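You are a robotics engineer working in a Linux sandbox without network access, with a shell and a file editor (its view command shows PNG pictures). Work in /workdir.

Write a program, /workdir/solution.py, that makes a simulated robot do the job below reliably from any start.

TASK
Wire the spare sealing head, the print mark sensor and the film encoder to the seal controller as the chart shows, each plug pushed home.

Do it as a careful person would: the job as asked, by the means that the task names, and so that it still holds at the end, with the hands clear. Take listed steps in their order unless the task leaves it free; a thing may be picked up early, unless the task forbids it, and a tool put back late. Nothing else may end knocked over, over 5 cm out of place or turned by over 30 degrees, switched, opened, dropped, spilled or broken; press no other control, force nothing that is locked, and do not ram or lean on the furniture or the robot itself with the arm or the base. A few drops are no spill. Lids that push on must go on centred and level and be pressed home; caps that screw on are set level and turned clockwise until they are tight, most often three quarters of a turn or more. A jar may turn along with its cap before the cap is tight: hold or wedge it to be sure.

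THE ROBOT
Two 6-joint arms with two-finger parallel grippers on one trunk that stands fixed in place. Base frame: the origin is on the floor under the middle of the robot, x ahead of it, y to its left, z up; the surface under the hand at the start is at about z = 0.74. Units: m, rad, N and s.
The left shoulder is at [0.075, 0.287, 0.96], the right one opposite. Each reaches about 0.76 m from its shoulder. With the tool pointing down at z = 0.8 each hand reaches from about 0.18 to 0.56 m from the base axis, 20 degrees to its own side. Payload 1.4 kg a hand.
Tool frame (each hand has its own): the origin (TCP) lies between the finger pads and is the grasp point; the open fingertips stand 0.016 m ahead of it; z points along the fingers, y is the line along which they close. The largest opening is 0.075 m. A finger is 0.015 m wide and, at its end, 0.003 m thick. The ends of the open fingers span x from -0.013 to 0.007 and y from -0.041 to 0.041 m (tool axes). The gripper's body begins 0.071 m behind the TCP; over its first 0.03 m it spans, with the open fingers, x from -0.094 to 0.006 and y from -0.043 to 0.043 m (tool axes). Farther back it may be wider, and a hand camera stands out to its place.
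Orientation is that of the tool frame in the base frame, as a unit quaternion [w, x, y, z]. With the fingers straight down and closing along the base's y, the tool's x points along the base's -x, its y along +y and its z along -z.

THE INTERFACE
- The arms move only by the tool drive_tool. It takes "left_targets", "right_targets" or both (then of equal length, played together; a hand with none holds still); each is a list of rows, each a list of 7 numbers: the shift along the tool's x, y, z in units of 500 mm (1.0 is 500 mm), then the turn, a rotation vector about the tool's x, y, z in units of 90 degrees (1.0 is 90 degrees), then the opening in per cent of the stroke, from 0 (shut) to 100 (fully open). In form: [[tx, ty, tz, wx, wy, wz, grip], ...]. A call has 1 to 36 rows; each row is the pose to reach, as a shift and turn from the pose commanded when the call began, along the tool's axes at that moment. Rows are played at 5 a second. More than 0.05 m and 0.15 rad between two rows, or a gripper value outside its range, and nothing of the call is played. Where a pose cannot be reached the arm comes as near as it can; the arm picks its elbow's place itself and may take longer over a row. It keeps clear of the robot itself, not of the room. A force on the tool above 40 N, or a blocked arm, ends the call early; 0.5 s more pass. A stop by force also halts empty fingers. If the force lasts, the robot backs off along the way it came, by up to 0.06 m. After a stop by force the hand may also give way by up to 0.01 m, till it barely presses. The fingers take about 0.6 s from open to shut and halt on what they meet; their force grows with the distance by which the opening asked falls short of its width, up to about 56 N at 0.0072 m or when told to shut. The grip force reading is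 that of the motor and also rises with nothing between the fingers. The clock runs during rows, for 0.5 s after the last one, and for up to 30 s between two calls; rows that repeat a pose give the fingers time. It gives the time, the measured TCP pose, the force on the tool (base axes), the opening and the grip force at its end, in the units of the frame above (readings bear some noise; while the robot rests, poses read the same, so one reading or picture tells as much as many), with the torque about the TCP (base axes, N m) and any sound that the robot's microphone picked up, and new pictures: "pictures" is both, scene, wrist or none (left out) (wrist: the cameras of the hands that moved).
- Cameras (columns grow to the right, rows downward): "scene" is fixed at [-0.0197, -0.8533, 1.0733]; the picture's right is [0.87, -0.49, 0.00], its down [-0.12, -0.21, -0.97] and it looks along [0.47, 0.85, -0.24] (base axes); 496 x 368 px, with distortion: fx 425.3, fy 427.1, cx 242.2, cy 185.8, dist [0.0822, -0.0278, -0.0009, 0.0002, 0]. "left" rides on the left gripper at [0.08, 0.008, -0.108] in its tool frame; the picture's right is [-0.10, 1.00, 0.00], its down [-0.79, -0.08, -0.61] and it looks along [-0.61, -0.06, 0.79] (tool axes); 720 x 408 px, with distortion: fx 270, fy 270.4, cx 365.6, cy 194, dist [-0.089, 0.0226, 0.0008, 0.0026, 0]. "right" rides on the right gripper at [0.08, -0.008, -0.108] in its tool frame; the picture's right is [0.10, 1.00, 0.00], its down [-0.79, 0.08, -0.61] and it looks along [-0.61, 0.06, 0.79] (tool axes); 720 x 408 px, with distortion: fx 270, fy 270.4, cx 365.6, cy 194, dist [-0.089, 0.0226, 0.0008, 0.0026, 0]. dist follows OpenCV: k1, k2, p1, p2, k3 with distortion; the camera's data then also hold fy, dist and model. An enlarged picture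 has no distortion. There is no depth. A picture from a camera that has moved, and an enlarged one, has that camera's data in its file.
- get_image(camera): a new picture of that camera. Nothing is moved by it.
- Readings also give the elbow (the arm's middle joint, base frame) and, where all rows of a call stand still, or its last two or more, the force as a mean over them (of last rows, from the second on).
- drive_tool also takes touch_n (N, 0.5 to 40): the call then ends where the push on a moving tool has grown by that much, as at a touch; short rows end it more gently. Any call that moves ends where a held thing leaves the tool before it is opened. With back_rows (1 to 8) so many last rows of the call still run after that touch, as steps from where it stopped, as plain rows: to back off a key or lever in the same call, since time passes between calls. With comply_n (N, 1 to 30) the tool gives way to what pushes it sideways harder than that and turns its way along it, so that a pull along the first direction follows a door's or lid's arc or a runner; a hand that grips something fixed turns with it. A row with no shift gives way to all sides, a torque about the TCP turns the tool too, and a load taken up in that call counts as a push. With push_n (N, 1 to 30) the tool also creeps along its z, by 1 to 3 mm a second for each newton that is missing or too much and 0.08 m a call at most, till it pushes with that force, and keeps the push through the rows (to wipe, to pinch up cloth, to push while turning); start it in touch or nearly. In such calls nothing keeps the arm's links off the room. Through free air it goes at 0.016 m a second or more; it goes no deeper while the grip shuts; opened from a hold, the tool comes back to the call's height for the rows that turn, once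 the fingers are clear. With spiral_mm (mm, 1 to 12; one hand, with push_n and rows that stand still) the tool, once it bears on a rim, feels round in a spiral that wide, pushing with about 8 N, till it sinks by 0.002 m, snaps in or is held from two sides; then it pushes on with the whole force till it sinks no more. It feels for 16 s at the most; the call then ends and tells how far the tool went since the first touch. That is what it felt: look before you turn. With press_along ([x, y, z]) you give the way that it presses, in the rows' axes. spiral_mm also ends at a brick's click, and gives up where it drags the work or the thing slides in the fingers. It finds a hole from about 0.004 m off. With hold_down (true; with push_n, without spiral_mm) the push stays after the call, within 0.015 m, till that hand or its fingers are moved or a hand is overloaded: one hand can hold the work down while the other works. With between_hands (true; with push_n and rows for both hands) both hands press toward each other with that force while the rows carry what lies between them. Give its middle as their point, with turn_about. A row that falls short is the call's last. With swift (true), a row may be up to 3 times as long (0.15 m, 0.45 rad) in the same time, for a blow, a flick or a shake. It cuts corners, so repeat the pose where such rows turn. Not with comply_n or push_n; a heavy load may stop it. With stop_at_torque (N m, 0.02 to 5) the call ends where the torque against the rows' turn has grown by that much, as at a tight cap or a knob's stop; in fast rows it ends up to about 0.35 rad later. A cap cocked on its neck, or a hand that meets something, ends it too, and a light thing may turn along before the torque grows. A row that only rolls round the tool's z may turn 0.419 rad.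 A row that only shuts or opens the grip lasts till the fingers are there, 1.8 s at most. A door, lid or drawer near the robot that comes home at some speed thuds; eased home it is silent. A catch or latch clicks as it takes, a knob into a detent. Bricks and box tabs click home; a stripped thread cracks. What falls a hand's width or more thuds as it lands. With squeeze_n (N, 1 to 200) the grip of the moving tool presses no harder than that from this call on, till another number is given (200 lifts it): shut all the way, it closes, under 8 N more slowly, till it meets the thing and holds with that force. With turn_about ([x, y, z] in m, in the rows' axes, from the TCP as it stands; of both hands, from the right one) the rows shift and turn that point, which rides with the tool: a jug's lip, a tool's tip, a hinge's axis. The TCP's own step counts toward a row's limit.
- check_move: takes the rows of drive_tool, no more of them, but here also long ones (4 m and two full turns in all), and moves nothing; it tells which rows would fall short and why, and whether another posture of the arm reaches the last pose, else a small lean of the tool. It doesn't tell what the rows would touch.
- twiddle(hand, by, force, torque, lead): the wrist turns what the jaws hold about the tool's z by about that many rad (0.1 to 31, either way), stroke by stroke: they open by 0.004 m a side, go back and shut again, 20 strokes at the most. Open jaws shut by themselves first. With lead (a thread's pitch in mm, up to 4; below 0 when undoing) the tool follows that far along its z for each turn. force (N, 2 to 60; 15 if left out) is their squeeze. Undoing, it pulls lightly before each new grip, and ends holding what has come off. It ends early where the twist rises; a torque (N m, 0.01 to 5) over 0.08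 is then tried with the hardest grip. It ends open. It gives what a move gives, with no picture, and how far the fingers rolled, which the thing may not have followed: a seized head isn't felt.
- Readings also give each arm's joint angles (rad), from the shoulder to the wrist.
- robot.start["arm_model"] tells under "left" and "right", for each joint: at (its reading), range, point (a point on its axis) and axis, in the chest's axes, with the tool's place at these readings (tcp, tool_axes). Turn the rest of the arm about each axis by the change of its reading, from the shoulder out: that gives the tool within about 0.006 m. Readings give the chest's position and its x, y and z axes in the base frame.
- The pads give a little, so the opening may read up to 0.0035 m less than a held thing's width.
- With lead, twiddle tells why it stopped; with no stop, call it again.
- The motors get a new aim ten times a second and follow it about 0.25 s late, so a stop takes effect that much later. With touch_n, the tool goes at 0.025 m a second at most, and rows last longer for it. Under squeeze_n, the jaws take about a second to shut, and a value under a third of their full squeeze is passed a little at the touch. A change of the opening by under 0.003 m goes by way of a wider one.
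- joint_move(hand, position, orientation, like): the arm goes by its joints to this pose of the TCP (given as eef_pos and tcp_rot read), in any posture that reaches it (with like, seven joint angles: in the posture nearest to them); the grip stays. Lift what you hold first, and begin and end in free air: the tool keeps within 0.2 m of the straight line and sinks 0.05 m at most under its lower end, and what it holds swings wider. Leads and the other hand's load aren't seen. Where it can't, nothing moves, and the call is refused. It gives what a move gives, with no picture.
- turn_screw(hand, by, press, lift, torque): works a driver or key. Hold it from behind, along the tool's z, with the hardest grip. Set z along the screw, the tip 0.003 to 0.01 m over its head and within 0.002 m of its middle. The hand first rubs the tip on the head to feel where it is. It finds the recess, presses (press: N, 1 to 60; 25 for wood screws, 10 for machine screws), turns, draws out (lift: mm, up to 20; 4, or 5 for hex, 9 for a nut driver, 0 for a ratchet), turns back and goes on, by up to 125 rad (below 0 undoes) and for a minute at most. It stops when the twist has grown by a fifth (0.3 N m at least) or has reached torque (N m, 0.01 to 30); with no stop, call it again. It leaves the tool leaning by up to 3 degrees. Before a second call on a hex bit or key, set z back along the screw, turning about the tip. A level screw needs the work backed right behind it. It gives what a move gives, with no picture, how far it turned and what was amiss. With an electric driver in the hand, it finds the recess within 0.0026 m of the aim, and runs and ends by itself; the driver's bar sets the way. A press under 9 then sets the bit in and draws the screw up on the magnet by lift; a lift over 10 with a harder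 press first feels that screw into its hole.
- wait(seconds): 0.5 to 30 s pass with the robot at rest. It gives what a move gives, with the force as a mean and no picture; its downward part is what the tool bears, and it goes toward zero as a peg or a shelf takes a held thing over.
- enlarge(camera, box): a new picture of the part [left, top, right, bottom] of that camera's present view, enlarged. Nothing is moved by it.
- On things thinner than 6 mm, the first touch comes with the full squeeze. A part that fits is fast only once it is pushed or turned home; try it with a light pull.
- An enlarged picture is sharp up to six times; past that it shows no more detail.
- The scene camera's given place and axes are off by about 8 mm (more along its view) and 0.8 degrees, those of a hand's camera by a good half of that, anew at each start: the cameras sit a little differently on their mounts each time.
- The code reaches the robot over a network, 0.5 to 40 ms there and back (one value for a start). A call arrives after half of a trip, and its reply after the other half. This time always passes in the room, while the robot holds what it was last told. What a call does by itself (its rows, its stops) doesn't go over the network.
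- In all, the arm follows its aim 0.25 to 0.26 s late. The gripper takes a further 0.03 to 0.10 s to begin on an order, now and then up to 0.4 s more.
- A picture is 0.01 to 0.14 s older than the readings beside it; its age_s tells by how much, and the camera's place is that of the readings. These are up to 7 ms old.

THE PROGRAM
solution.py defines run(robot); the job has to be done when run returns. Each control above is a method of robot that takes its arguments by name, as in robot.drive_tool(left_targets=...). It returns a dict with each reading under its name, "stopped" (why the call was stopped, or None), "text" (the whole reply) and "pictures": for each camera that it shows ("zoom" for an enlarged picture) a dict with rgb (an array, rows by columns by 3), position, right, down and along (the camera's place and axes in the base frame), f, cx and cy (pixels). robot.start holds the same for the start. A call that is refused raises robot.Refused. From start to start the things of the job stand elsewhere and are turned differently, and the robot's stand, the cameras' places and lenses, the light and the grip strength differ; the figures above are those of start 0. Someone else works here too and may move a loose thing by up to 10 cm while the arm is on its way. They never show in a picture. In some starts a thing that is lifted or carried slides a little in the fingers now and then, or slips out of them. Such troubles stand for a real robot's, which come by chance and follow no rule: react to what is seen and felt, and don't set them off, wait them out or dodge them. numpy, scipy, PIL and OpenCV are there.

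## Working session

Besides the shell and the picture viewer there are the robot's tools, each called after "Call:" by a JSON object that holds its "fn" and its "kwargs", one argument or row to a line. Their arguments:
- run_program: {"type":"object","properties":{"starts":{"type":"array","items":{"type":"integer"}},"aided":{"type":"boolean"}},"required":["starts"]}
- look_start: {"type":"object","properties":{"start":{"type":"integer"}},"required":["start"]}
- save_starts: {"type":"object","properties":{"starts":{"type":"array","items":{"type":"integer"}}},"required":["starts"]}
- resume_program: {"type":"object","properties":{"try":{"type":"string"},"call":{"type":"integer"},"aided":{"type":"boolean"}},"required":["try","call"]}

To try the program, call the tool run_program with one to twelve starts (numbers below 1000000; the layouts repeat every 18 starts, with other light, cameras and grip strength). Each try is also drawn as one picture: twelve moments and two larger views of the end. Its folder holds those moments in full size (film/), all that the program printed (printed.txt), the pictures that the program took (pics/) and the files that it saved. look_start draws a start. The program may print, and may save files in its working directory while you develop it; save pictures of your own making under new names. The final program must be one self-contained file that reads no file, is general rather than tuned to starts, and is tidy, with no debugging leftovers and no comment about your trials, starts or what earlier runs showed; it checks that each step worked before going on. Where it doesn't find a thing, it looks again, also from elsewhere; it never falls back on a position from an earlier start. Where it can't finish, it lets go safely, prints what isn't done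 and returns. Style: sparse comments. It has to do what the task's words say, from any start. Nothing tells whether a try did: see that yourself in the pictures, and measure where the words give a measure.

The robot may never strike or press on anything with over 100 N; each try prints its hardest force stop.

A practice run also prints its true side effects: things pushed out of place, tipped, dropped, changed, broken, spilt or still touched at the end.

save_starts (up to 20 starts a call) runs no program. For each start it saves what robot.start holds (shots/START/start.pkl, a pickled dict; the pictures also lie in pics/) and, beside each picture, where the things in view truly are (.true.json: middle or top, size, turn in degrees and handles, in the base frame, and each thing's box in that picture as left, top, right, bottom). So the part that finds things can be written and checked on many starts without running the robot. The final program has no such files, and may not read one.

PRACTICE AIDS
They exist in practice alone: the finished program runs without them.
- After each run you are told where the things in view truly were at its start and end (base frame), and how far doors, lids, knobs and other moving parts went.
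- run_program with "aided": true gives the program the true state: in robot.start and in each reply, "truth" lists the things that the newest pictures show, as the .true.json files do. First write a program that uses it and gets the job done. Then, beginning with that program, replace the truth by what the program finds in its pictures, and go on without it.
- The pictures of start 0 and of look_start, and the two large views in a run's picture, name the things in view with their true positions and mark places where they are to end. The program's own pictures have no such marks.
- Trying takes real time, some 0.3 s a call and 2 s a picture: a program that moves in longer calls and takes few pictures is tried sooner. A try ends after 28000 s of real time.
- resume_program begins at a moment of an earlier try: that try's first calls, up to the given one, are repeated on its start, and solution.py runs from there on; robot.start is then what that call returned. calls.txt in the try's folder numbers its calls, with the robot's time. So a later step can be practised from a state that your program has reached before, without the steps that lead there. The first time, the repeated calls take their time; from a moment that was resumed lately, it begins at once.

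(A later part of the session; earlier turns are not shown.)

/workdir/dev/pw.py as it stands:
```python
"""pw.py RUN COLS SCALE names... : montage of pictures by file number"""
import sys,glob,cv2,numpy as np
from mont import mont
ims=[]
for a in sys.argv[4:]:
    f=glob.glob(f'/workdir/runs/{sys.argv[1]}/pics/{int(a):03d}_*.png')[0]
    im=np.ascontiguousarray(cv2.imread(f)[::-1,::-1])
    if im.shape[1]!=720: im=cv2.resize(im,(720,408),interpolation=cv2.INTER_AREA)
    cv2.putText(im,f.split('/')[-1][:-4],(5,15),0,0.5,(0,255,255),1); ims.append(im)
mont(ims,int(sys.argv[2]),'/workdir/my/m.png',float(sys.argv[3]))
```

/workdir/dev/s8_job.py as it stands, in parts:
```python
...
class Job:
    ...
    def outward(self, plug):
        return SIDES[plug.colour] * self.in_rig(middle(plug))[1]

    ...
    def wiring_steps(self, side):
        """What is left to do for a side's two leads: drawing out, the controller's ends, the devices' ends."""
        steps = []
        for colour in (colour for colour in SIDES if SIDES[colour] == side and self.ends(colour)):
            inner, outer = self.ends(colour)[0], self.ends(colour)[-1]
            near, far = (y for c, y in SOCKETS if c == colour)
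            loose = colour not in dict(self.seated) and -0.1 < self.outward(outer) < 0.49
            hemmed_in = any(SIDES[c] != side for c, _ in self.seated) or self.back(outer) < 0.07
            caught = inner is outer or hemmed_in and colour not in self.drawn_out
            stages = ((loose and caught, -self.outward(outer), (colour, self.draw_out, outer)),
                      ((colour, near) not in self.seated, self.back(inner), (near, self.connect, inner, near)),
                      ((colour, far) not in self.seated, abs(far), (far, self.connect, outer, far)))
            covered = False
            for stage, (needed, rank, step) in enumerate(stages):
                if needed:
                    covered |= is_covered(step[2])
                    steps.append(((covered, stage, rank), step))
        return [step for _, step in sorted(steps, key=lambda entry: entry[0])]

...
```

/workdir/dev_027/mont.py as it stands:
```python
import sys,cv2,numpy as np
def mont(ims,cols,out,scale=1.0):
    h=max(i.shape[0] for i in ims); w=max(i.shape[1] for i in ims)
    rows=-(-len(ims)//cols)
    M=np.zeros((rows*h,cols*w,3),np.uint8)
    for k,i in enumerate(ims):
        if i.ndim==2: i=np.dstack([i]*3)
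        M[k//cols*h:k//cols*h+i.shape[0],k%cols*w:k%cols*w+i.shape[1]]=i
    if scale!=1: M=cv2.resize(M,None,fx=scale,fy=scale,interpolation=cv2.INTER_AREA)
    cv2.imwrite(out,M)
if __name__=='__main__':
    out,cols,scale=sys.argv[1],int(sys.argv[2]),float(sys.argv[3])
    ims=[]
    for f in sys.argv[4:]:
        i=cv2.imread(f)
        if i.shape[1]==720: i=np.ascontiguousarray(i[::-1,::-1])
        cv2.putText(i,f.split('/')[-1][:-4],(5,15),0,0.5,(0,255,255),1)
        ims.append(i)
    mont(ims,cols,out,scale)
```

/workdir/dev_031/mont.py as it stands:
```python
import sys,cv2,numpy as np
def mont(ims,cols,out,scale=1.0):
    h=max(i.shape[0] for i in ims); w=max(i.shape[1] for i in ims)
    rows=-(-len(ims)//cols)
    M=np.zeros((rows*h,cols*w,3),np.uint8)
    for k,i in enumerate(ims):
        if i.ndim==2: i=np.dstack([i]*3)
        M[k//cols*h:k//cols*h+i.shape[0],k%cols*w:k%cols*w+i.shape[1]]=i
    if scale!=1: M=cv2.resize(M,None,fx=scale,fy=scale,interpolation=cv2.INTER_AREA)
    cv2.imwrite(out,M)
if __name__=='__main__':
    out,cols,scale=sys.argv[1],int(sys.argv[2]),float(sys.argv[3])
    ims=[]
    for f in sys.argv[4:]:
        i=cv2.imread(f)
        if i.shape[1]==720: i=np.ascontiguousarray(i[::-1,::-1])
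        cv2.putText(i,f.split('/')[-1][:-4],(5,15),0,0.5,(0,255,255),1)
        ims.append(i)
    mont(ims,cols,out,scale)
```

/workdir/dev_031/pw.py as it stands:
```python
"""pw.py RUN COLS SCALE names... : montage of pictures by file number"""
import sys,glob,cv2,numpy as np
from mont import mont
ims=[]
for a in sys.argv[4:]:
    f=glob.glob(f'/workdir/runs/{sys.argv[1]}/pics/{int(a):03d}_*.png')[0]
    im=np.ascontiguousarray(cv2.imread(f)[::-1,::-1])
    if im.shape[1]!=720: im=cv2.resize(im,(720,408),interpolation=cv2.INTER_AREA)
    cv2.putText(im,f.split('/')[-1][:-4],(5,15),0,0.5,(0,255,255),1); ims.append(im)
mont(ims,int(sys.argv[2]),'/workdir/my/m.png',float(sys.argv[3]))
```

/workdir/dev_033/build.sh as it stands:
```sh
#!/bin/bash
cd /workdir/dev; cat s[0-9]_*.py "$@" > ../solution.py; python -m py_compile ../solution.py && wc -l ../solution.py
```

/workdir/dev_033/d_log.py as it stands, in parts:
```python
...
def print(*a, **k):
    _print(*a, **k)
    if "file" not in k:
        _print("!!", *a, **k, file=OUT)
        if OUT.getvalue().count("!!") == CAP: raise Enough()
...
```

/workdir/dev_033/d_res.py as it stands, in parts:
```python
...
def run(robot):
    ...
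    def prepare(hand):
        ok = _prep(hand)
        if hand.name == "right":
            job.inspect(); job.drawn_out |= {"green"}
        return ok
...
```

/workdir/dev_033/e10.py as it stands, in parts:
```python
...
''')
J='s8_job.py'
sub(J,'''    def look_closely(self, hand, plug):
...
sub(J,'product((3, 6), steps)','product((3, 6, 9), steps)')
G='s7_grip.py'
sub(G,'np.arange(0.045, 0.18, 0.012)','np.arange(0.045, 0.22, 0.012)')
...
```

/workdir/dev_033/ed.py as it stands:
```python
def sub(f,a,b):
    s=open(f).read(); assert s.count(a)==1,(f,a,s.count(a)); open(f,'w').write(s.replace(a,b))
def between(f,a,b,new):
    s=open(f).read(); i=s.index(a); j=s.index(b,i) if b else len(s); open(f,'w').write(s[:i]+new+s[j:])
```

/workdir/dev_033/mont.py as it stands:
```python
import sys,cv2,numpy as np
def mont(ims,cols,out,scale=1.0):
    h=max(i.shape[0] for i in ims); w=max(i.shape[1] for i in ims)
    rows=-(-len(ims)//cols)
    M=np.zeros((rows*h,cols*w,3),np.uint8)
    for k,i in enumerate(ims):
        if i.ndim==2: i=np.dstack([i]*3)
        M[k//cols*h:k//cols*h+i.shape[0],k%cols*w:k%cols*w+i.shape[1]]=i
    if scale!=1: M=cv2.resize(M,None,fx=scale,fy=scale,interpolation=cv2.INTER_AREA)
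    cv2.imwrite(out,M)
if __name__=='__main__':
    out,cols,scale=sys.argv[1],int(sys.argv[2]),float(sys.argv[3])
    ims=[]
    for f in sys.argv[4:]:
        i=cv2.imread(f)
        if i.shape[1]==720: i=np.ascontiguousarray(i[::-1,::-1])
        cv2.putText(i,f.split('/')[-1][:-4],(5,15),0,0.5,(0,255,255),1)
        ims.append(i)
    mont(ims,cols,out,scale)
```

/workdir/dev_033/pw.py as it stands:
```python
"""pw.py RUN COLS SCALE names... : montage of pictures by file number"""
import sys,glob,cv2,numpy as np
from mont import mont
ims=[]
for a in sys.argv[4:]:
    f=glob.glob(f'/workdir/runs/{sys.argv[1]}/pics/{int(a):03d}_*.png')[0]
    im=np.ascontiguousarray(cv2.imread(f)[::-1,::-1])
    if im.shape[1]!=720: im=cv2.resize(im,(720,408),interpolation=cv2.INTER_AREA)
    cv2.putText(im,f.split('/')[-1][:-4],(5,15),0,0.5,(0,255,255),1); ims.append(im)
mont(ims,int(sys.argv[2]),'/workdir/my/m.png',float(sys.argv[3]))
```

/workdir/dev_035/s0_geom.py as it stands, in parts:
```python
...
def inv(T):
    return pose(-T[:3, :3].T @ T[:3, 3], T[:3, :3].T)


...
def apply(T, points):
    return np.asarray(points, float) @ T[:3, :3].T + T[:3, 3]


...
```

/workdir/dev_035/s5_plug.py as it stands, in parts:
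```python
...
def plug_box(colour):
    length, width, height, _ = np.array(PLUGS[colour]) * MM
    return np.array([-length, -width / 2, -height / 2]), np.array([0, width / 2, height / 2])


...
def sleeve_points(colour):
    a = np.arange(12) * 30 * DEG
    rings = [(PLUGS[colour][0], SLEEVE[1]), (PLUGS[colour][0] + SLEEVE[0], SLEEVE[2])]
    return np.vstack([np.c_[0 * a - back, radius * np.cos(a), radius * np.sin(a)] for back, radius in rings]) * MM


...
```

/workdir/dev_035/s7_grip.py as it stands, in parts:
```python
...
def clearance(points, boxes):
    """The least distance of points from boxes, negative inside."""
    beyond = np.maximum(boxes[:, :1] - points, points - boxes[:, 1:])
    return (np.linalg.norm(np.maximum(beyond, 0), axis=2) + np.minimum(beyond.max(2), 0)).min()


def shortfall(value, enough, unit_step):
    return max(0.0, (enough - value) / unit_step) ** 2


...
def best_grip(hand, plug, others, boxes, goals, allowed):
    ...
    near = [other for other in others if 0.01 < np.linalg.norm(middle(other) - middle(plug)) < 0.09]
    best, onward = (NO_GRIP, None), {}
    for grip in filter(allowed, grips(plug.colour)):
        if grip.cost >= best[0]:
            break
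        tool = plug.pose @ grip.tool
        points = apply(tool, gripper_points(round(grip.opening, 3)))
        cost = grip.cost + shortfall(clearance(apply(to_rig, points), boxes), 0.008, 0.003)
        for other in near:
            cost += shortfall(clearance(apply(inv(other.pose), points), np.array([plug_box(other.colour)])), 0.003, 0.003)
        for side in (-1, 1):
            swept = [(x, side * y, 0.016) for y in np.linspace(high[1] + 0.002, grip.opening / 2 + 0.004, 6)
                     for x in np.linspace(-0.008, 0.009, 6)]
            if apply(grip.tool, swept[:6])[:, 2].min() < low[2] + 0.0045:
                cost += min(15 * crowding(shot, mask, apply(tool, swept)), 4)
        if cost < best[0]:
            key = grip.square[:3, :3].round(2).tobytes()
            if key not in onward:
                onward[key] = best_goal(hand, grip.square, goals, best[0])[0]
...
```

View /workdir/my/m.png

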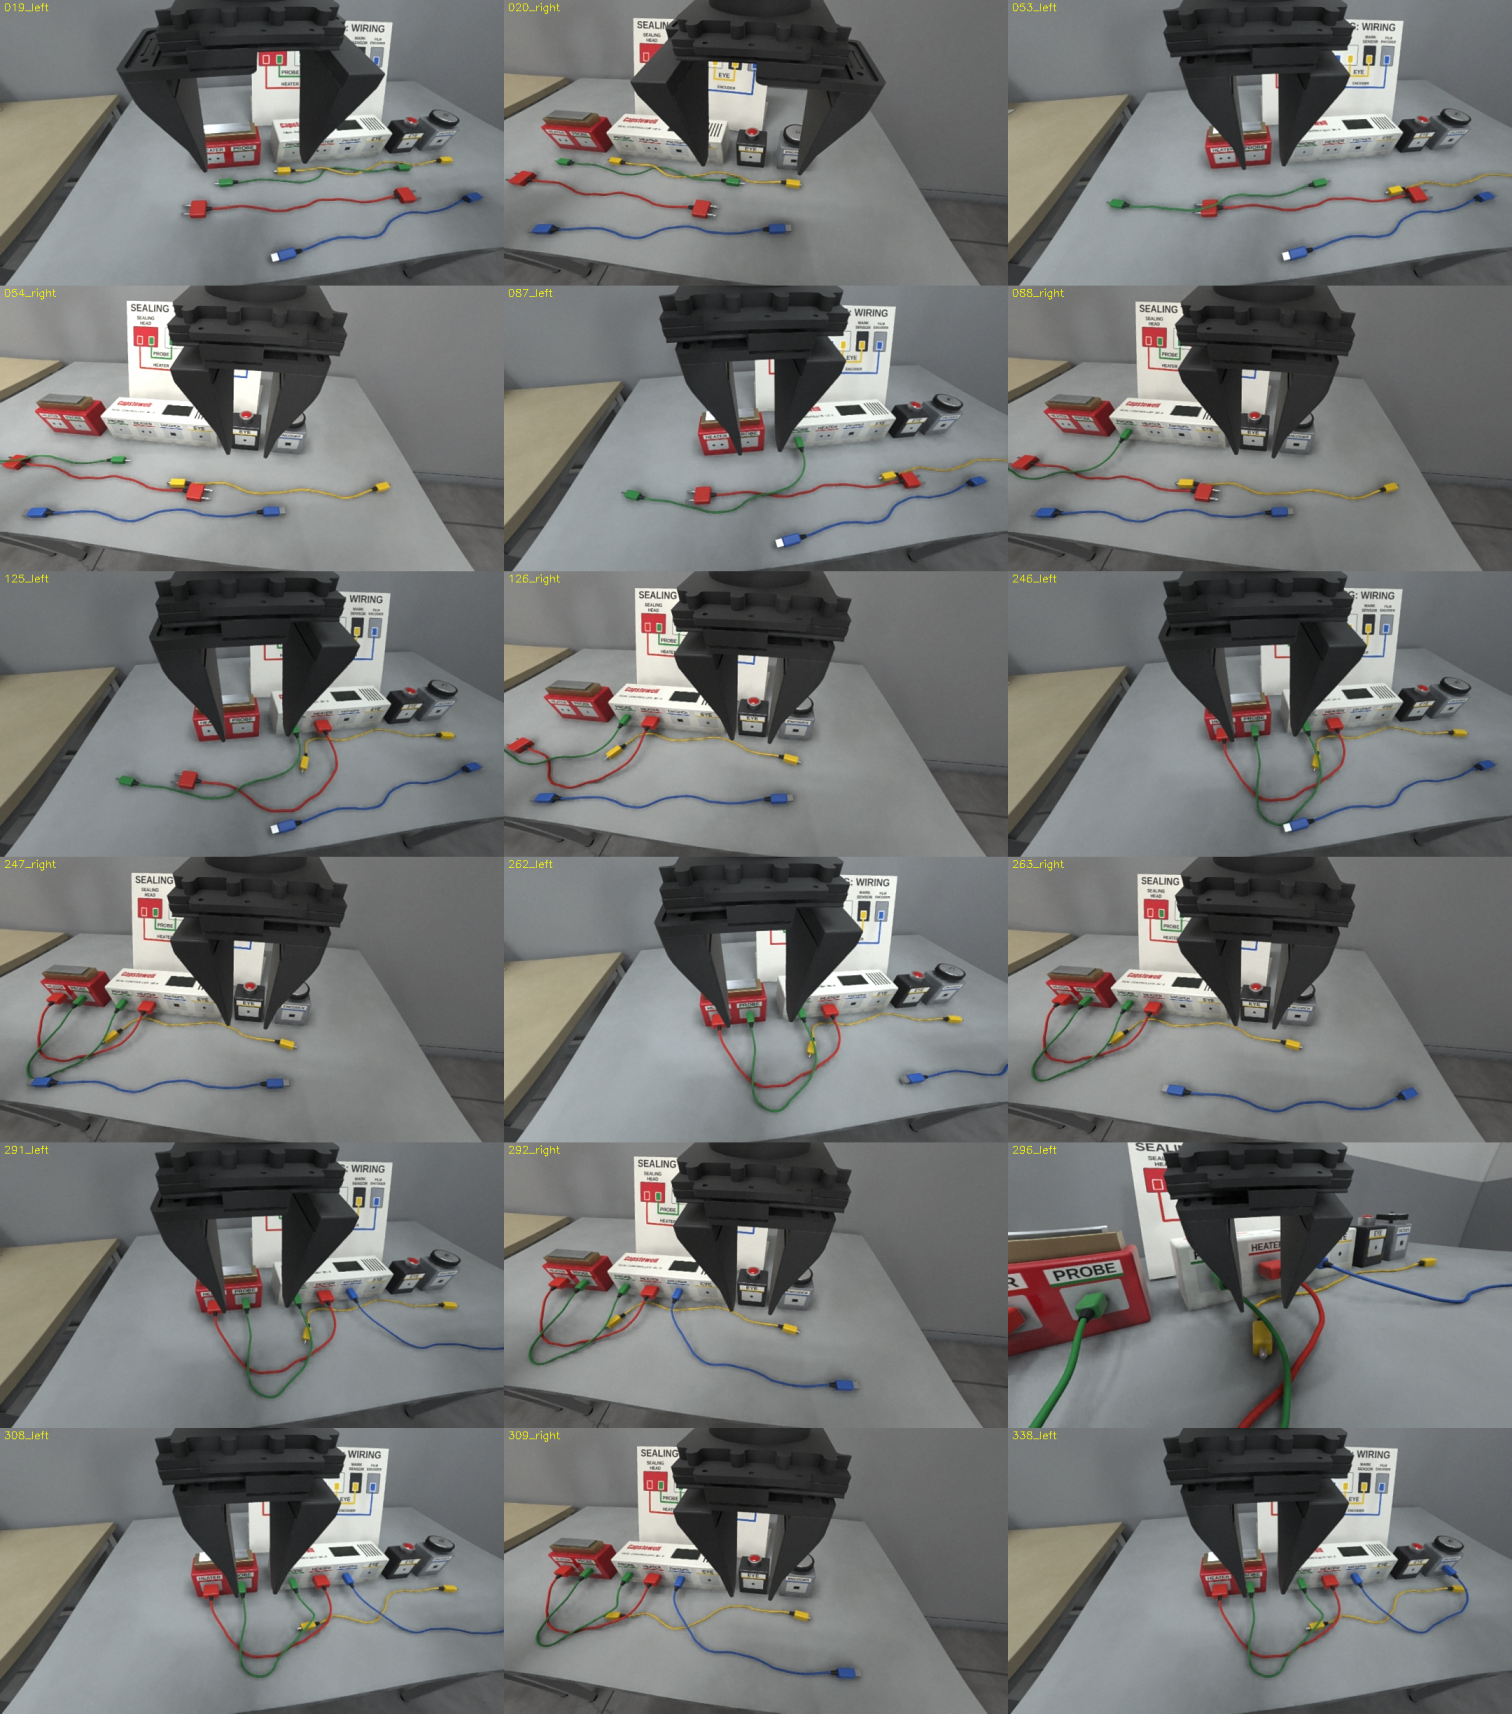

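```bash
cd /workdir/dev; python pw.py 035_start80238 3 0.7 93 94 100 101 104 110 343 344 351 354 368 372 377 386 391 405 406 409
```

```text
(no output)
```

View /workdir/my/m.png

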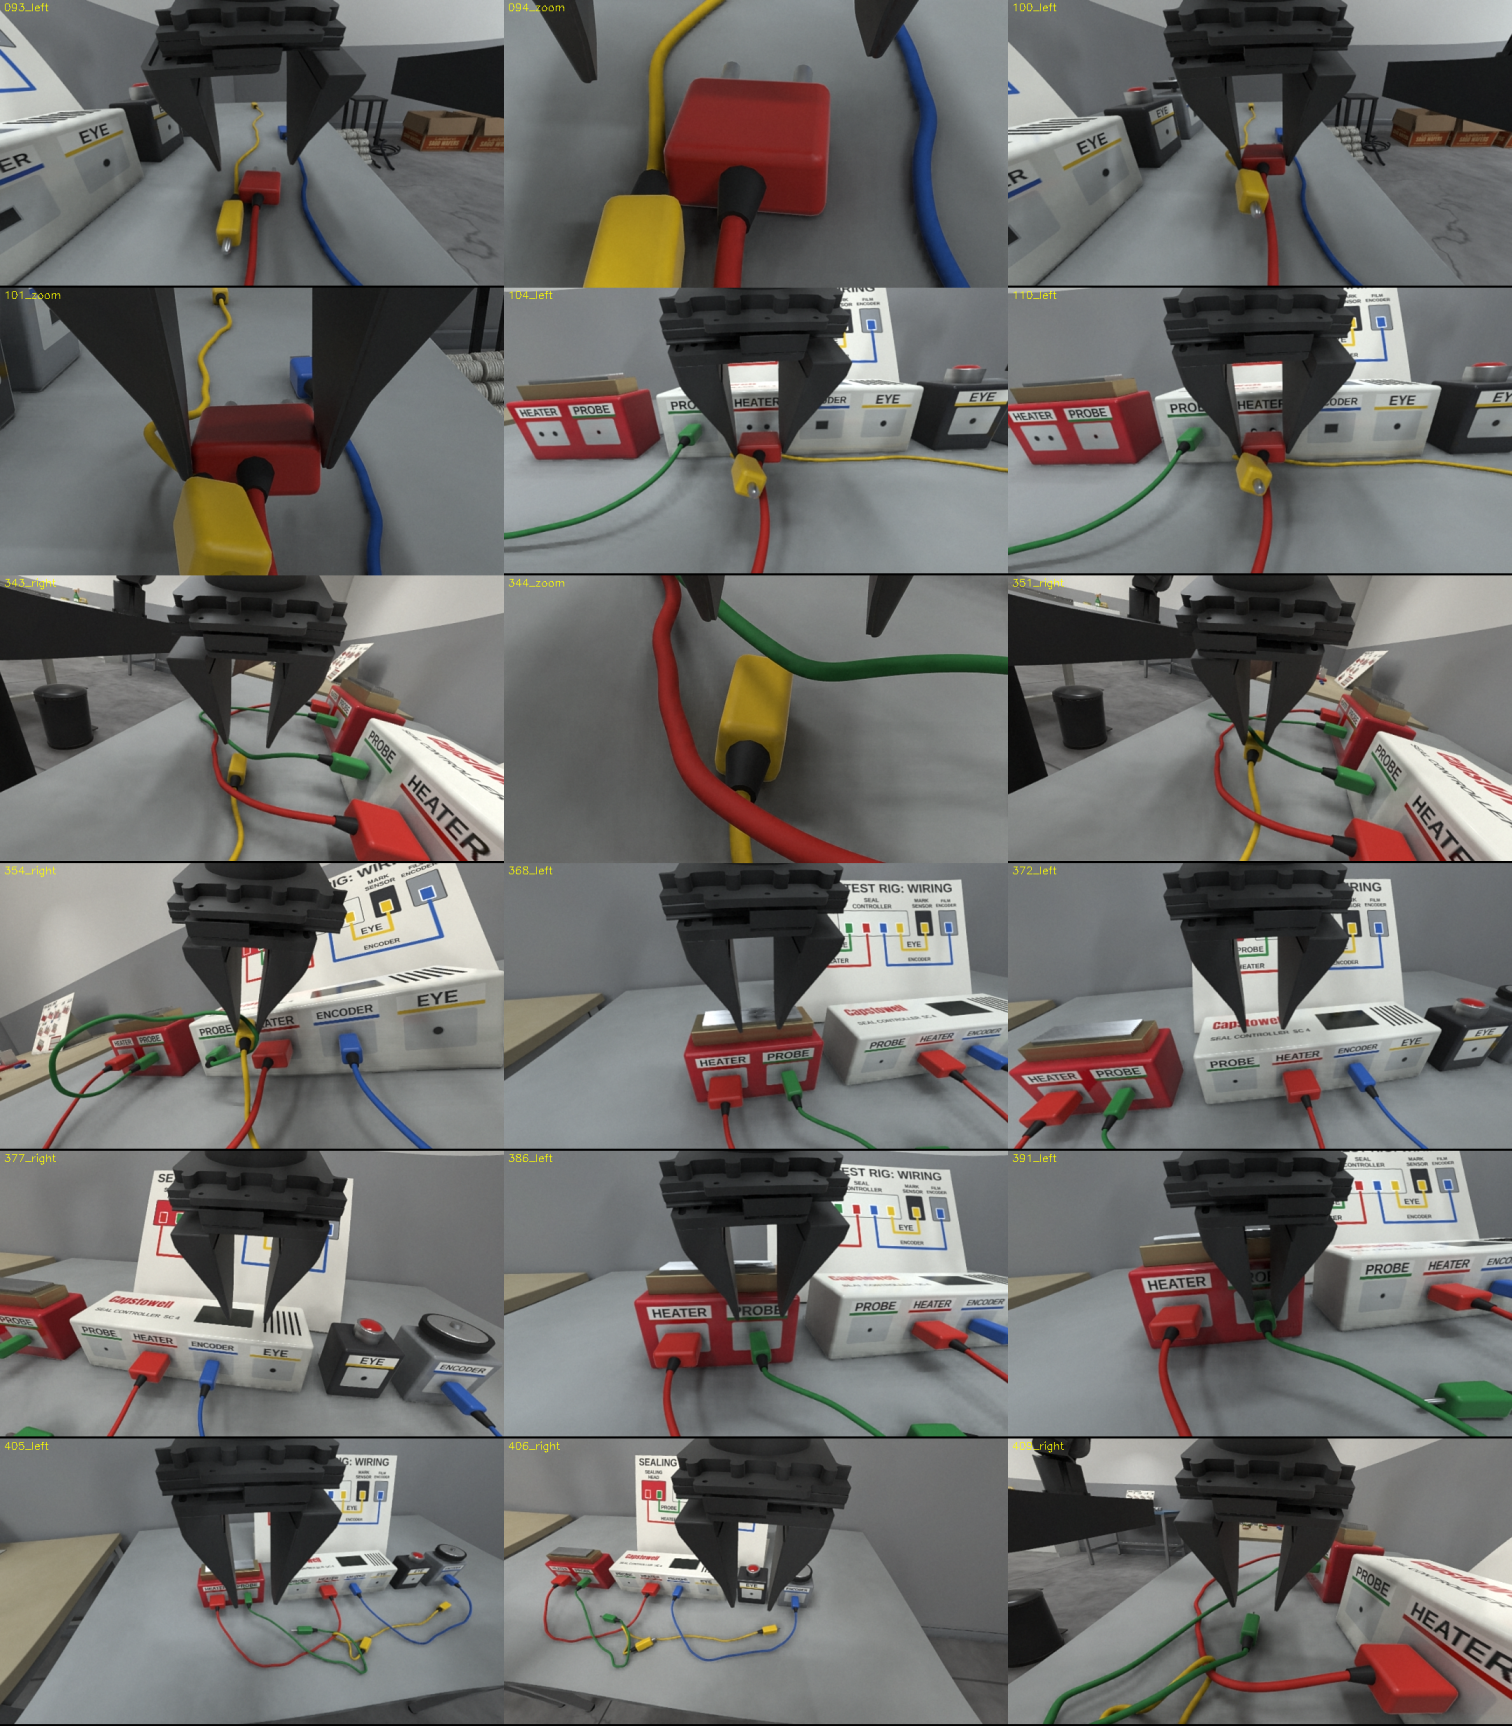

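```bash
cd /workdir/dev; sed -n 1,140p s5_plug.py; cat s4_fingers.py | sed -n 1,60p
```

```text
# ---------------------------------------------------------------- the plugs

# A plug's frame lies on the front of its body: x along the pins, z up. Length, width, height and pins in mm.
PLUGS = {"red": (32, 34, 16, 19), "green": (32, 16, 14, 14), "blue": (32, 16, 15, 13), "yellow": (32, 15, 15, 10),
         "cable": (32, 6, 6, 0)}
ROUNDING = 3 * MM
SLEEVE = (12.0, 4.9, 3.2)


def tint(image, colour):
    """How strongly the pixels have a lead's colour: about 0.5 on it, below 0.1 elsewhere."""
    r, g, b = np.moveaxis(image, -1, 0)
    if colour == "red":
        excess = r - np.maximum(1.6 * g, b + 0.5 * g)
    elif colour == "green":
        excess = 1.5 * (g - np.maximum(r, b))
    elif colour == "blue":
        excess = b - np.maximum(1.3 * r, g)
    else:
        excess = np.minimum(1.5 * np.minimum(g - b - 0.15 * r, 1.6 * (g - 0.45 * r)), 3 * (r - g) + 0.3 * r)
    return excess / (image.max(-1) + 15)


def leads_in(shot, colours=COLOURS):
    return (np.max([tint(shot.image, colour) for colour in colours], 0) > 0.2).astype(np.float32)


def bridged_tint(shot, colour):
    """A picture's tint, carried on under other leads that lie across."""
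    own = tint(shot.image, colour)
    across = cv2.dilate(leads_in(shot, set(COLOURS) - {colour}), np.ones((3, 3)))
    return np.maximum(own, across * cv2.morphologyEx(own, cv2.MORPH_CLOSE, np.ones((9, 9))))


def box_corners(low, high):
    return np.array([(x, y, z) for x in (low[0], high[0]) for y in (low[1], high[1]) for z in (low[2], high[2])])


def plug_box(colour):
    length, width, height, _ = np.array(PLUGS[colour]) * MM
    return np.array([-length, -width / 2, -height / 2]), np.array([0, width / 2, height / 2])


def fixed_boxes(seated):
    """The devices, the chart and the seated plugs as lowest and highest corners in the rig's frame."""
    boxes = [((90, -400, -40), (300, 400, 400))]
    for device in DEVICES.values():
        y, half = device["y"], device["half"]
        boxes += [((0, y - half, -40), (120, y + half, 38)), ((6, y - half + 5, -40), (120, y + half - 5, device["top"]))]
    boxes += [((-60, y - PLUGS[colour][1] / 2, -40), (0, y + PLUGS[colour][1] / 2, 9)) for colour, y in seated]
    return np.array(boxes) * MM


def sleeve_points(colour):
    a = np.arange(12) * 30 * DEG
    rings = [(PLUGS[colour][0], SLEEVE[1]), (PLUGS[colour][0] + SLEEVE[0], SLEEVE[2])]
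    return np.vstack([np.c_[0 * a - back, radius * np.cos(a), radius * np.sin(a)] for back, radius in rings]) * MM


def outline(corners, radius, eye):
    """Outline points of a rounded convex body as seen from the eye, with their outward directions."""
    view = unit(corners.mean(0) - eye)
    across = unit(np.cross(view, (0.3, 0.5, 0.8)))
    plane = (corners - eye) @ np.c_[across, np.cross(view, across)] / ((corners - eye) @ view)[:, None]
    hull = corners[cv2.convexHull(np.float32(1000 * plane), returnPoints=False)[:, 0]]
    ends = np.roll(hull, -1, 0)
    spans = np.cross(ends - hull, unit(hull - eye))
    normals = unit(spans) * np.sign(np.sum(spans * (hull - corners.mean(0))))
    points, outward = [], []
    for start, end, span, normal, following in zip(hull, ends, spans, normals, np.roll(normals, -1, 0)):
        count = int(np.linalg.norm(span) / MM + 0.5)
        points += [start + (end - start) * (k + 0.5) / count for k in range(count)]
        outward += [normal] * count
        count = int(np.linalg.norm(following - normal) * radius / MM + 0.5)
        points += [end] * count
        outward += [unit(normal + (following - normal) * (k + 0.5) / count) for k in range(count)]
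    return np.array(points) + radius * np.array(outward), np.array(outward)


def within(points, edge, outward):
    """Which points appear inside an outline."""
    return np.all(points @ outward.T < np.sum(edge * outward, 1) + 0.3 * MM, 1)


def plug_outline(colour, eye):
    """The visible outline of body and sleeve: points, outward directions, and which are the sleeve's."""
    low, high = plug_box(colour)
    body = outline(box_corners(low + ROUNDING, high - ROUNDING), ROUNDING, eye)
    sleeve = outline(sleeve_points(colour), 0, eye)
    behind = eye[0] < low[0]
    shown = np.r_[~(within(body[0], *sleeve) & behind), ~within(sleeve[0], *body) | behind]
    dark = np.arange(len(shown)) >= len(body[0])
    return np.r_[body[0], sleeve[0]][shown], np.r_[body[1], sleeve[1]][shown], dark[shown]


def edge_likeness(inner, outer, colour, dark):
    """How much the colours on either side look like the edge of a plug's body, or of its sleeve."""
    own, other = (np.clip(tint(side, colour) / 0.3, 0, 1) for side in (inner, outer))
    rise = np.log((outer.max(-1) + 12) / (inner.max(-1) + 12))
    body = np.maximum(own - other, 0.8 * np.minimum(np.abs(rise), 0.6) * np.clip(own + 0.5 - 1.5 * other, 0, 1))
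    return np.clip(np.where(dark, np.minimum(1.5 * rise, 1) * (1 - own), body), 0, 1)


def plug_edges(shot, colour, seen, reach):
    """The model's outline points with the pixels found for them, the directions across and the weights."""
    points, outward, dark = plug_outline(colour, inv(seen)[:3, 3])
    tangent = np.cross(outward, unit(points - inv(seen)[:3, 3]))
    at, across, profile = shot.profiles(apply(seen, points), np.stack([outward, tangent], 1) @ seen[:3, :3].T, reach + 3)
    shown = 255 * profile ** (1 / 2.2)
    likeness = edge_likeness(shown[:, :-6], shown[:, 6:], colour, dark[:, None])
    step = np.linalg.norm(profile[:, 2:] - profile[:, :-2], axis=2)[:, 1:-1]
    shift, weights = best_peaks(step, likeness * step[:, 1:-1] / (step.max(1, keepdims=True) + 1e-9))
    weights *= (weights > 0.15) * shot.inside(at)
    return points, at + shift[:, None] * across, across, weights


def search_plug(shot, colour, guess, prior):
    """The likeliest of many poses drawn round a guess, as a twist from it."""
    points, outward, dark = plug_outline(colour, inv(guess)[:3, 3])
    random, middle, spread = np.random.default_rng(0), np.zeros(6), prior
    for margin in (1.6 * MM, 1.0 * MM, 0.6 * MM, 0.4 * MM):
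        x = random.multivariate_normal(middle, spread, 500)
        inner, outer = (shot.sample(shot.pixels(apply(guess, p + np.cross(x[:, None, 3:], p) + x[:, None, :3])))
                        for p in (points - margin * outward, points + margin * outward))
        score = edge_likeness(inner, outer, colour, dark).mean(1) - 0.002 * np.sum(x @ np.linalg.inv(prior) * x, 1)
        best = x[np.argsort(-score)[:25]]
        middle, spread = best.mean(0), 1.5 * np.cov(best.T) + 0.002 * prior
    return middle


def fit_plug(shot, colour, guess, spread):
    """The plug's pose in the camera, and the share of its outline that agrees; spread in mm and degrees."""
    def measure(x, reach):
        points, found, across, weights = plug_edges(shot, colour, guess @ twist(x), reach)
        return lambda x: np.sum((shot.pixels(apply(guess @ twist(x), points)) - found) * across, 1), weights

    prior = np.diag(np.multiply(spread, [MM] * 3 + [DEG] * 3) ** 2)
    x, _, misses = fit_edges(measure, prior, (5, 3, 2, 2), search_plug(shot, colour, guess, prior))


# ---------------------------------------------------------------- the fingers in the picture

def on_finger(points, side, width):
    """Tool coordinates of (x, thickness, height over the tip) in mm."""
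    x, thickness, height = np.array(points, float).T
    return np.stack([x * MM, side * (width / 2 + thickness * MM), (16 - height) * MM], -1)


def finger_edges(width):
    lines = (((6, 3.1, 1.5), (6, 7.3, 25), 10, (0, 1, 0)), ((6, 7.9, 28), (6, 13.8, 42), 6, (0, 1, 0)),
             ((6, 1.4, 0), (6, 2.5, 0), 4, (0, 0, 1)), ((3, 0, 0.2), (-3, 0, 0.2), 5, (0, 0, 1)),
             ((-7, 0, 2), (-29, 0.7, 25), 12, (-1, 0, 0.7)))
    points, ways = [], []
    for side in (-1, 1):
        for a, b, count, outward in lines:
            line = on_finger(np.linspace(a, b, count), side, width)
            points.append(line)
            ways += [[unit(np.multiply(outward, (1.0, side, 1))), unit(line[1] - line[0])]] * count
    return np.vstack(points), np.array(ways)


FINGER = ((0, -6, 3.1), (26, -30, 7.5), (44, -46, 14), (76, -82, 28))


def gripper_parts(width):
    """Convex pieces of the gripper in the tool's frame."""
    parts = [np.array([(x, y, z) for x in (-0.094, 0.008) for y in (-0.045, 0.045) for z in (-0.068, -0.1)])]
    for side in (-1, 1):
        for pair in zip(FINGER, FINGER[1:]):
            corners = [(x, t, h) for h, front, thick in pair for x, t in ((6, 0), (6, thick), (front, 0), (front, 3))]
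            parts.append(on_finger(corners, side, width))
    return parts


def cover(shot, parts, grow):
    """A mask of convex parts given in the camera's axes."""
    mask = np.zeros(shot.rgb.shape[:2], np.uint8)
    for corners in parts:
        dense = (corners[:, None] + corners[None]).reshape(-1, 3) / 2
        dense = dense[dense[:, 2] > 0.02]
        if len(dense) > 2:
            cv2.fillConvexPoly(mask, cv2.convexHull(np.clip(shot.pixels(dense), -9e3, 9e3).astype(np.int32)), 1)
    return cv2.dilate(mask, np.ones((2 * grow + 1,) * 2, np.uint8))


def find_mount(wide, close, given, width):
    """The camera's true pose on the tool, from the fingers' outline; None if that is not seen."""
    points, ways = finger_edges(width)
    tool = inv(given)
    seen, turned = apply(tool, points), ways @ tool[:3, :3].T
    brighter = np.full((len(points), 3), 3 ** -0.5)
    normal = wide.find_edges(seen, turned, brighter, 1, 0)[1]
    steps = np.arange(-18, 19) * MM
    shifts = np.stack(np.meshgrid(steps[3:-3], steps[3:-3], steps[::2]), -1).reshape(-1, 3)
    at, grey = wide.pixels(seen + shifts[:, None]), np.log(wide.image.mean(2) + 20)
    contrast = np.minimum(wide.sample(at + 1.5 * normal, grey) - wide.sample(at - 1.5 * normal, grey), 0.6)
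    start = np.r_[shifts[contrast.mean(1).argmax()] @ tool[:3, :3], 0, 0, 0]
```

```bash
cd /workdir/dev; python pw.py 035_start80143 3 0.7 19 20 24 35 36 40 54 205 206 209 220 221 224 235 236 237 242 252
```

```text
(no output)
```

View /workdir/my/m.png

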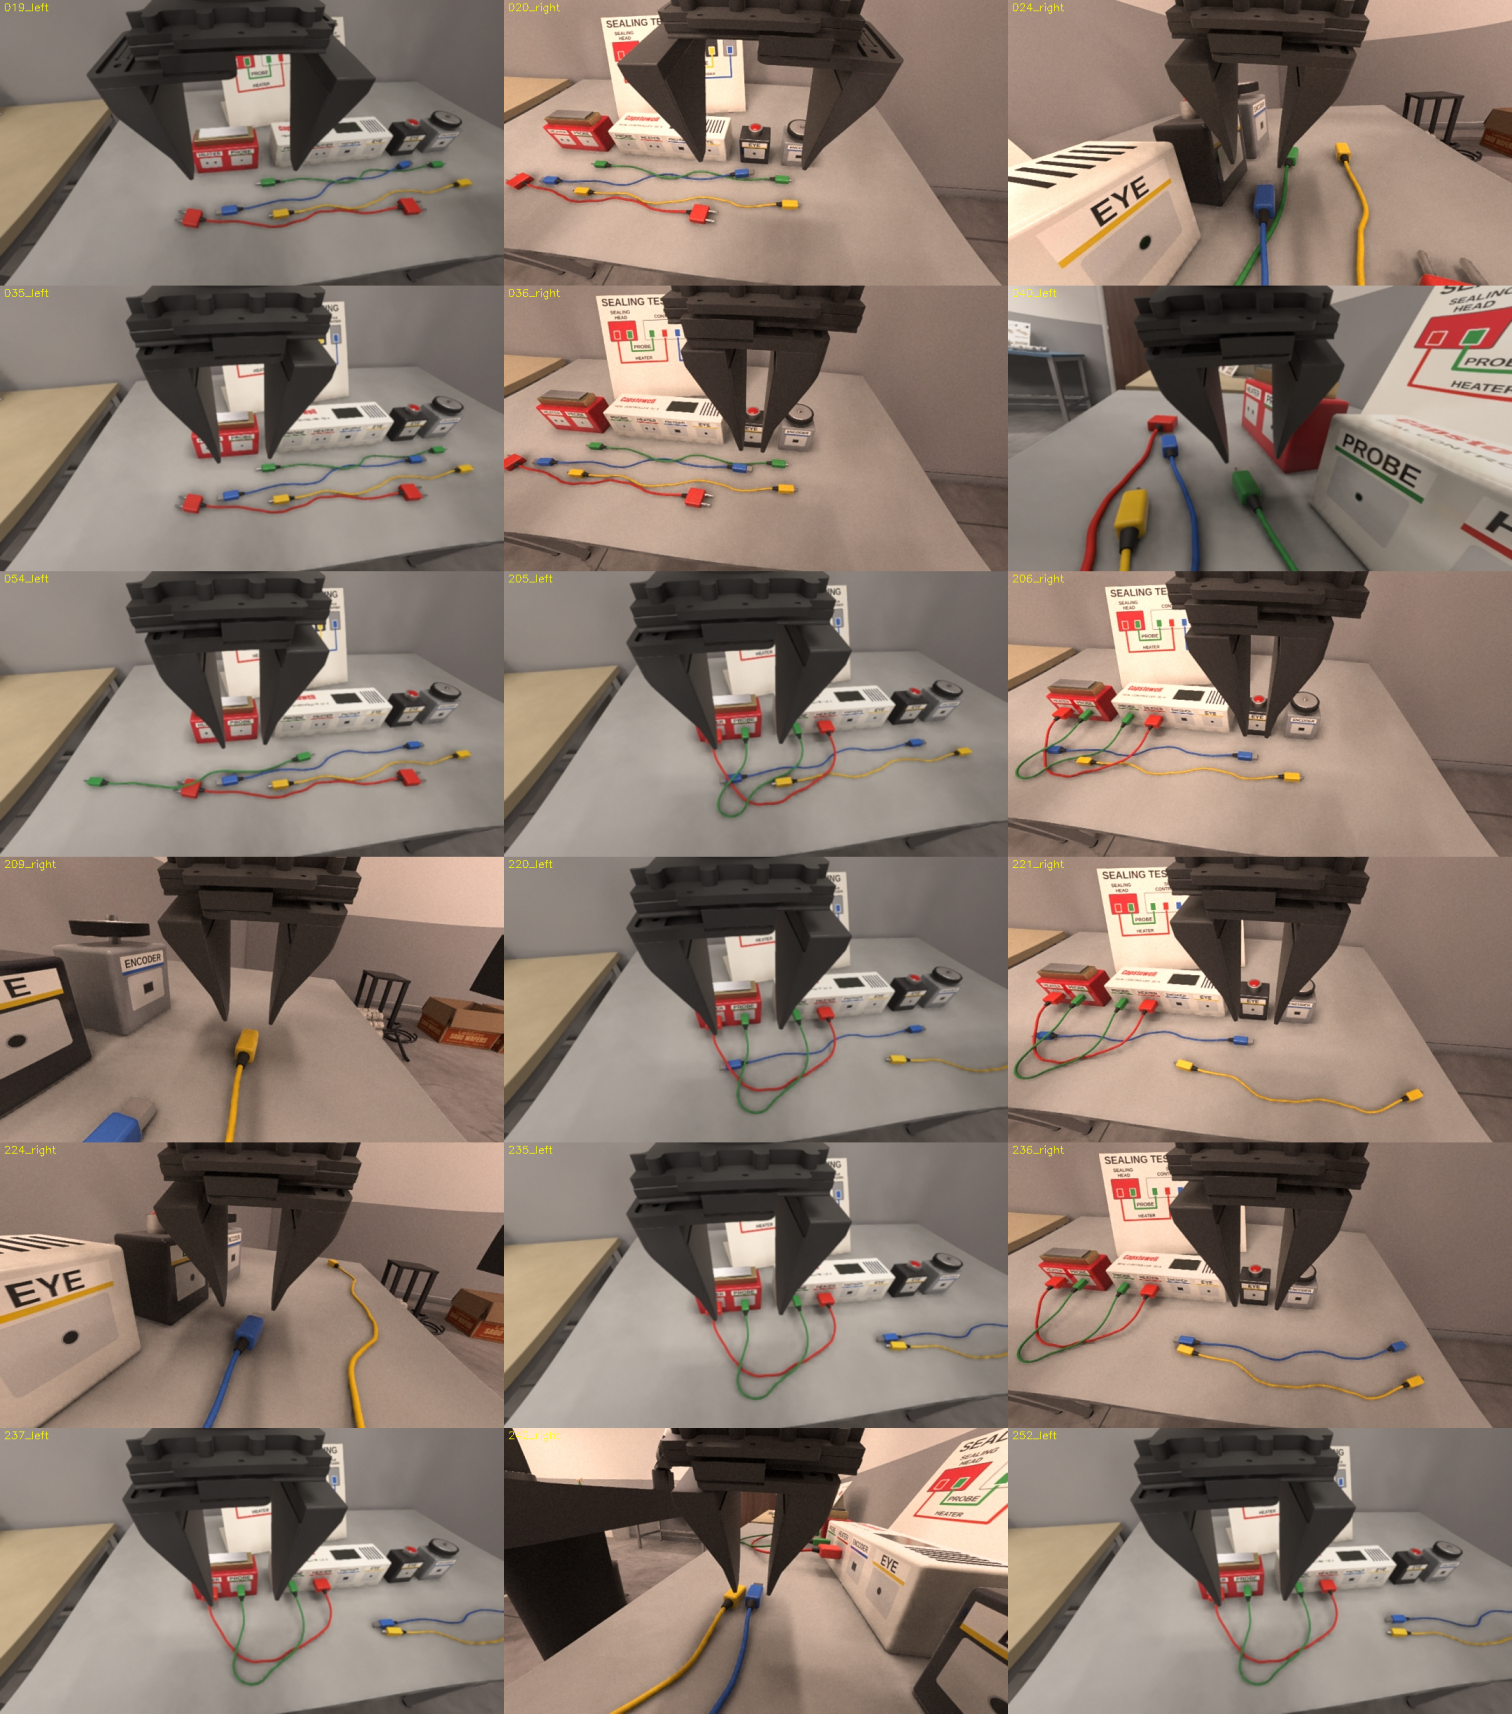

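```bash
cd /workdir/dev; cat > e_edit.py <<'E'
from ed import *
sub('s7_grip.py','''        for other in near:
            cost += shortfall(clearance(apply(inv(other.pose), points), np.array([plug_box(other.colour)])), 0.003, 0.003)
''','''        between = np.array([[(-0.008, -grip.opening / 2, 0), (0.008, grip.opening / 2, 0.016)]])
        for other in near:
            cost += shortfall(clearance(apply(inv(other.pose), points), np.array([plug_box(other.colour)])), 0.003, 0.003)
            cost += shortfall(clearance(apply(inv(tool) @ other.pose, sleeve_points(other.colour)), between), 0.001, 0.002)
''')
sub('s8_job.py','''            caught = inner is outer or hemmed_in and colour not in self.drawn_out
''','''            caught = inner is outer or hemmed_in and (colour not in self.drawn_out or self.outward(inner) < -0.02)
''')
sub('d_res.py','''{"green"}''','''{"green", "yellow"}''')
E
python e_edit.py; ./build.sh d_log.py d_res.py; python - <<'E'
import glob
run='035_start80238'
calls=[l.split() for l in open(f'/workdir/runs/{run}/calls.txt') if l[0].isdigit()]
files=sorted((f.split('/')[-1] for f in glob.glob(f'/workdir/runs/{run}/pics/*.png')),key=lambda f:int(f.split('_')[0]))[3:]
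for c,f in zip([c for c in calls if c[3] in('get_image','enlarge')],files):
    if f[:3] in('087','088','246','247'): print(c,f)
E
```

```text
1655 ../solution.py
['71', '124.3', 's', 'get_image'] 087_left.png
['72', '127.6', 's', 'get_image'] 088_right.png
['215', '289.7', 's', 'get_image'] 246_left.png
['216', '294.1', 's', 'get_image'] 247_right.png
```

Call:
{"fn": "resume_program", "kwargs": {
  "try": "035_start80238",
  "call": 71
}}

```text
start 80238: the program ran to its end; ended at 580 s after 372 calls; force stops 0; side effects: none; picture: runs/036_start80238/film.png
truly, at the start (base frame, m): green probe lead middle [0.477, -0.014, 0.743]; green plug middle [0.476, 0.211, 0.747], turned 0.0 degrees; green plug middle [0.471, -0.238, 0.747], turned 176.0 degrees; red heater lead middle [0.405, 0.041, 0.743]; red plug middle [0.415, 0.27, 0.748], turned -3.0 degrees; red plug middle [0.395, -0.188, 0.748], turned 177.0 degrees; blue encoder lead middle [0.34, -0.116, 0.743]; blue plug middle [0.311, 0.109, 0.747], turned 7.0 degrees; blue plug middle [0.37, -0.34, 0.747], turned -173.0 degrees; yellow eye lead middle [0.486, -0.152, 0.743]; yellow plug middle [0.496, 0.071, 0.747], turned -3.0 degrees; yellow plug middle [0.481, -0.375, 0.747], turned 177.0 degrees
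truly, at the end (base frame, m): green probe lead middle [0.391, 0.113, 0.758]; green plug middle [0.51, 0.165, 0.778], turned -90.0 degrees; green plug middle [0.51, 0.045, 0.778], turned -90.0 degrees; red heater lead middle [0.406, 0.104, 0.758]; red plug middle [0.512, 0.235, 0.778], turned -90.0 degrees; red plug middle [0.512, -0.025, 0.778], turned -90.0 degrees; blue encoder lead middle [0.41, -0.236, 0.761]; blue plug middle [0.509, -0.095, 0.778], turned -90.0 degrees; blue plug middle [0.509, -0.375, 0.778], turned -90.0 degrees; yellow eye lead middle [0.394, -0.208, 0.756]; yellow plug middle [0.508, -0.165, 0.778], turned -90.0 degrees; yellow plug middle [0.508, -0.272, 0.778], turned -90.0 degrees
seated 8 steps 9 t 579 real 1065
```

Call:
{"fn": "resume_program", "kwargs": {
  "try": "035_start80238",
  "call": 215
}}

```text
start 80238: the program ran to its end; ended at 561 s after 200 calls; force stops 0; side effects: none; picture: runs/037_start80238/film.png
truly, at the start (base frame, m): green probe lead middle [0.477, -0.014, 0.743]; green plug middle [0.476, 0.211, 0.747], turned 0.0 degrees; green plug middle [0.471, -0.238, 0.747], turned 176.0 degrees; red heater lead middle [0.405, 0.041, 0.743]; red plug middle [0.415, 0.27, 0.748], turned -3.0 degrees; red plug middle [0.395, -0.188, 0.748], turned 177.0 degrees; blue encoder lead middle [0.34, -0.116, 0.743]; blue plug middle [0.311, 0.109, 0.747], turned 7.0 degrees; blue plug middle [0.37, -0.34, 0.747], turned -173.0 degrees; yellow eye lead middle [0.486, -0.152, 0.743]; yellow plug middle [0.496, 0.071, 0.747], turned -3.0 degrees; yellow plug middle [0.481, -0.375, 0.747], turned 177.0 degrees
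truly, at the end (base frame, m): green probe lead middle [0.391, 0.113, 0.758]; green plug middle [0.51, 0.165, 0.778], turned -90.0 degrees; green plug middle [0.51, 0.045, 0.778], turned -90.0 degrees; red heater lead middle [0.407, 0.104, 0.758]; red plug middle [0.513, 0.235, 0.778], turned -90.0 degrees; red plug middle [0.512, -0.025, 0.778], turned -90.0 degrees; blue encoder lead middle [0.41, -0.236, 0.762]; blue plug middle [0.509, -0.095, 0.778], turned -90.0 degrees; blue plug middle [0.509, -0.375, 0.778], turned -90.0 degrees; yellow eye lead middle [0.392, -0.211, 0.756]; yellow plug middle [0.508, -0.165, 0.778], turned -90.0 degrees; yellow plug middle [0.508, -0.272, 0.778], turned -90.0 degrees
seated 8 steps 6 t 561 real 531
```

```bash
cd /workdir; for r in 036_start80238 037_start80238; do echo == $r; grep -E "STEP|survey|grip|LOOSEN|!!|width|eased" runs/$r/trace.txt | cut -c1-170 | head -40; done; diff -r dev_035 dev | grep -v "^Only"; wc -l solution.py
```

```text
== 036_start80238
#36 survey b(212,168,96) b(154,-281,-84) r(129,-124,-90) y(78,-533,-72) r(109,327,84) g(94,479,66) y(113,-78,90) 
#36 STEP connect 35 t=174
#40   grip 1.5 left y12 l0 t30 H53
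#42   eased [ 1.8  0.5 -2.4]
#43   eased [-0.1 -1.   1.5]
#44   width 0.4
#103 survey b(212,169,96) y(61,-308,-102) b(156,-279,-84) r(102,350,66) g(94,480,72) y(77,67,-174) 
#103 STEP connect 225 t=250
#106   grip 0.0 left y0 l0 t30  32
#108   width -1.2
#142 survey b(212,169,96) b(154,-279,-84) y(61,-308,-102) r(103,352,66) y(77,67,-174) 
#142 STEP connect 295 t=298
#145   grip 0.0 left y0 l0 t30  50
#147   width -1.1
#192 survey b(212,169,96) y(61,-308,-102) b(154,-279,-84) y(77,67,180) 
#192 STEP draw_out yellow t=352
#195   grip 0.4 right y12 l0 t30  34
#197   eased [-0.3 -0.9 -1.4]
#198   width -1.0
#206 survey y(107,-108,126) b(212,169,96) b(154,-281,-84) y(77,-535,-72) 
#206 STEP draw_out blue t=379
#209   grip 0.0 right y0 l0 t30  32
#211   eased [-0.5 -2.4 -0.3]
#212   width -1.1
#220 survey y(107,-108,126) b(198,-83,90) b(152,-533,-72) y(78,-535,-72) 
#220 STEP connect -105 t=405
#223   grip 1.0 right y-12 l-9 t30  34
#225   eased [-0.8 -0.7 -0.9]
#226   width -1.0
#248 survey y(101,-468,-66) b(198,-83,90) b(152,-531,-72) 
#248 STEP connect -35 t=444
#251   grip 0.0 right y0 l0 t30  32
#253   eased [ 0.9 -1.4 -0. ]
#254   width -0.9
#279 survey y(102,-468,-66) b(175,-403,-84) 
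#279 STEP connect -212 t=484
#282   grip 0.0 right y0 l0 t30  31
#284   eased [ 0.8 -1.7  1.1]
#285   width -1.0
#307 survey b(191,-334,-72) 
== 037_start80238
#36 survey b(212,169,96) y(61,-306,-102) b(154,-279,-84) y(93,98,150) 
#36 STEP draw_out yellow t=338
#39   grip 0.4 right y12 l0 t30  34
#41   eased [ 0.4  1.4 -0.2]
#42   width -1.0
#50 survey y(127,-100,119) b(212,169,96) b(154,-279,-84) y(81,-535,-72) 
#50 STEP draw_out blue t=364
#53   grip 0.0 right y0 l0 t30  32
#55   eased [ 0.4 -0.1 -0.1]
#56   width -1.1
#64 survey y(127,-100,119) b(198,-87,90) b(154,-539,-72) y(80,-535,-72) 
#64 STEP connect -105 t=394
#67   grip 0.4 right y-12 l0 t30  34
#69   eased [1.2 0.1 0.4]
#70   width -1.0
#94 survey b(198,-87,90) b(154,-537,-72) y(102,-475,-72) 
#94 STEP connect -35 t=434
#97   grip 0.0 right y0 l0 t30  32
#99   eased [ 0.7  1.3 -0.3]
#100   width -1.1
#121 survey y(102,-475,-72) b(177,-405,-90) 
#121 STEP connect -212 t=469
#124   grip 0.0 right y0 l0 t30  31
#126   eased [-0.9  1.2 -1.2]
#127   width -1.0
#152 survey b(193,-335,-72) 
#152 STEP connect -314.7 t=506
#155   grip 0.0 right y0 l0 t30  32
#157   eased [ 0.5  1.4 -1.1]
#158   width -0.9
diff -r dev_035/s7_grip.py dev/s7_grip.py
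124a125
>         between = np.array([[(-0.008, -grip.opening / 2, 0), (0.008, grip.opening / 2, 0.016)]])
126a128
>             cost += shortfall(clearance(apply(inv(tool) @ other.pose, sleeve_points(other.colour)), between), 0.001, 0.002)
diff -r dev_035/s8_job.py dev/s8_job.py
502c502
<             caught = inner is outer or hemmed_in and colour not in self.drawn_out
---
>             caught = inner is outer or hemmed_in and (colour not in self.drawn_out or self.outward(inner) < -0.02)
1655 solution.py
```

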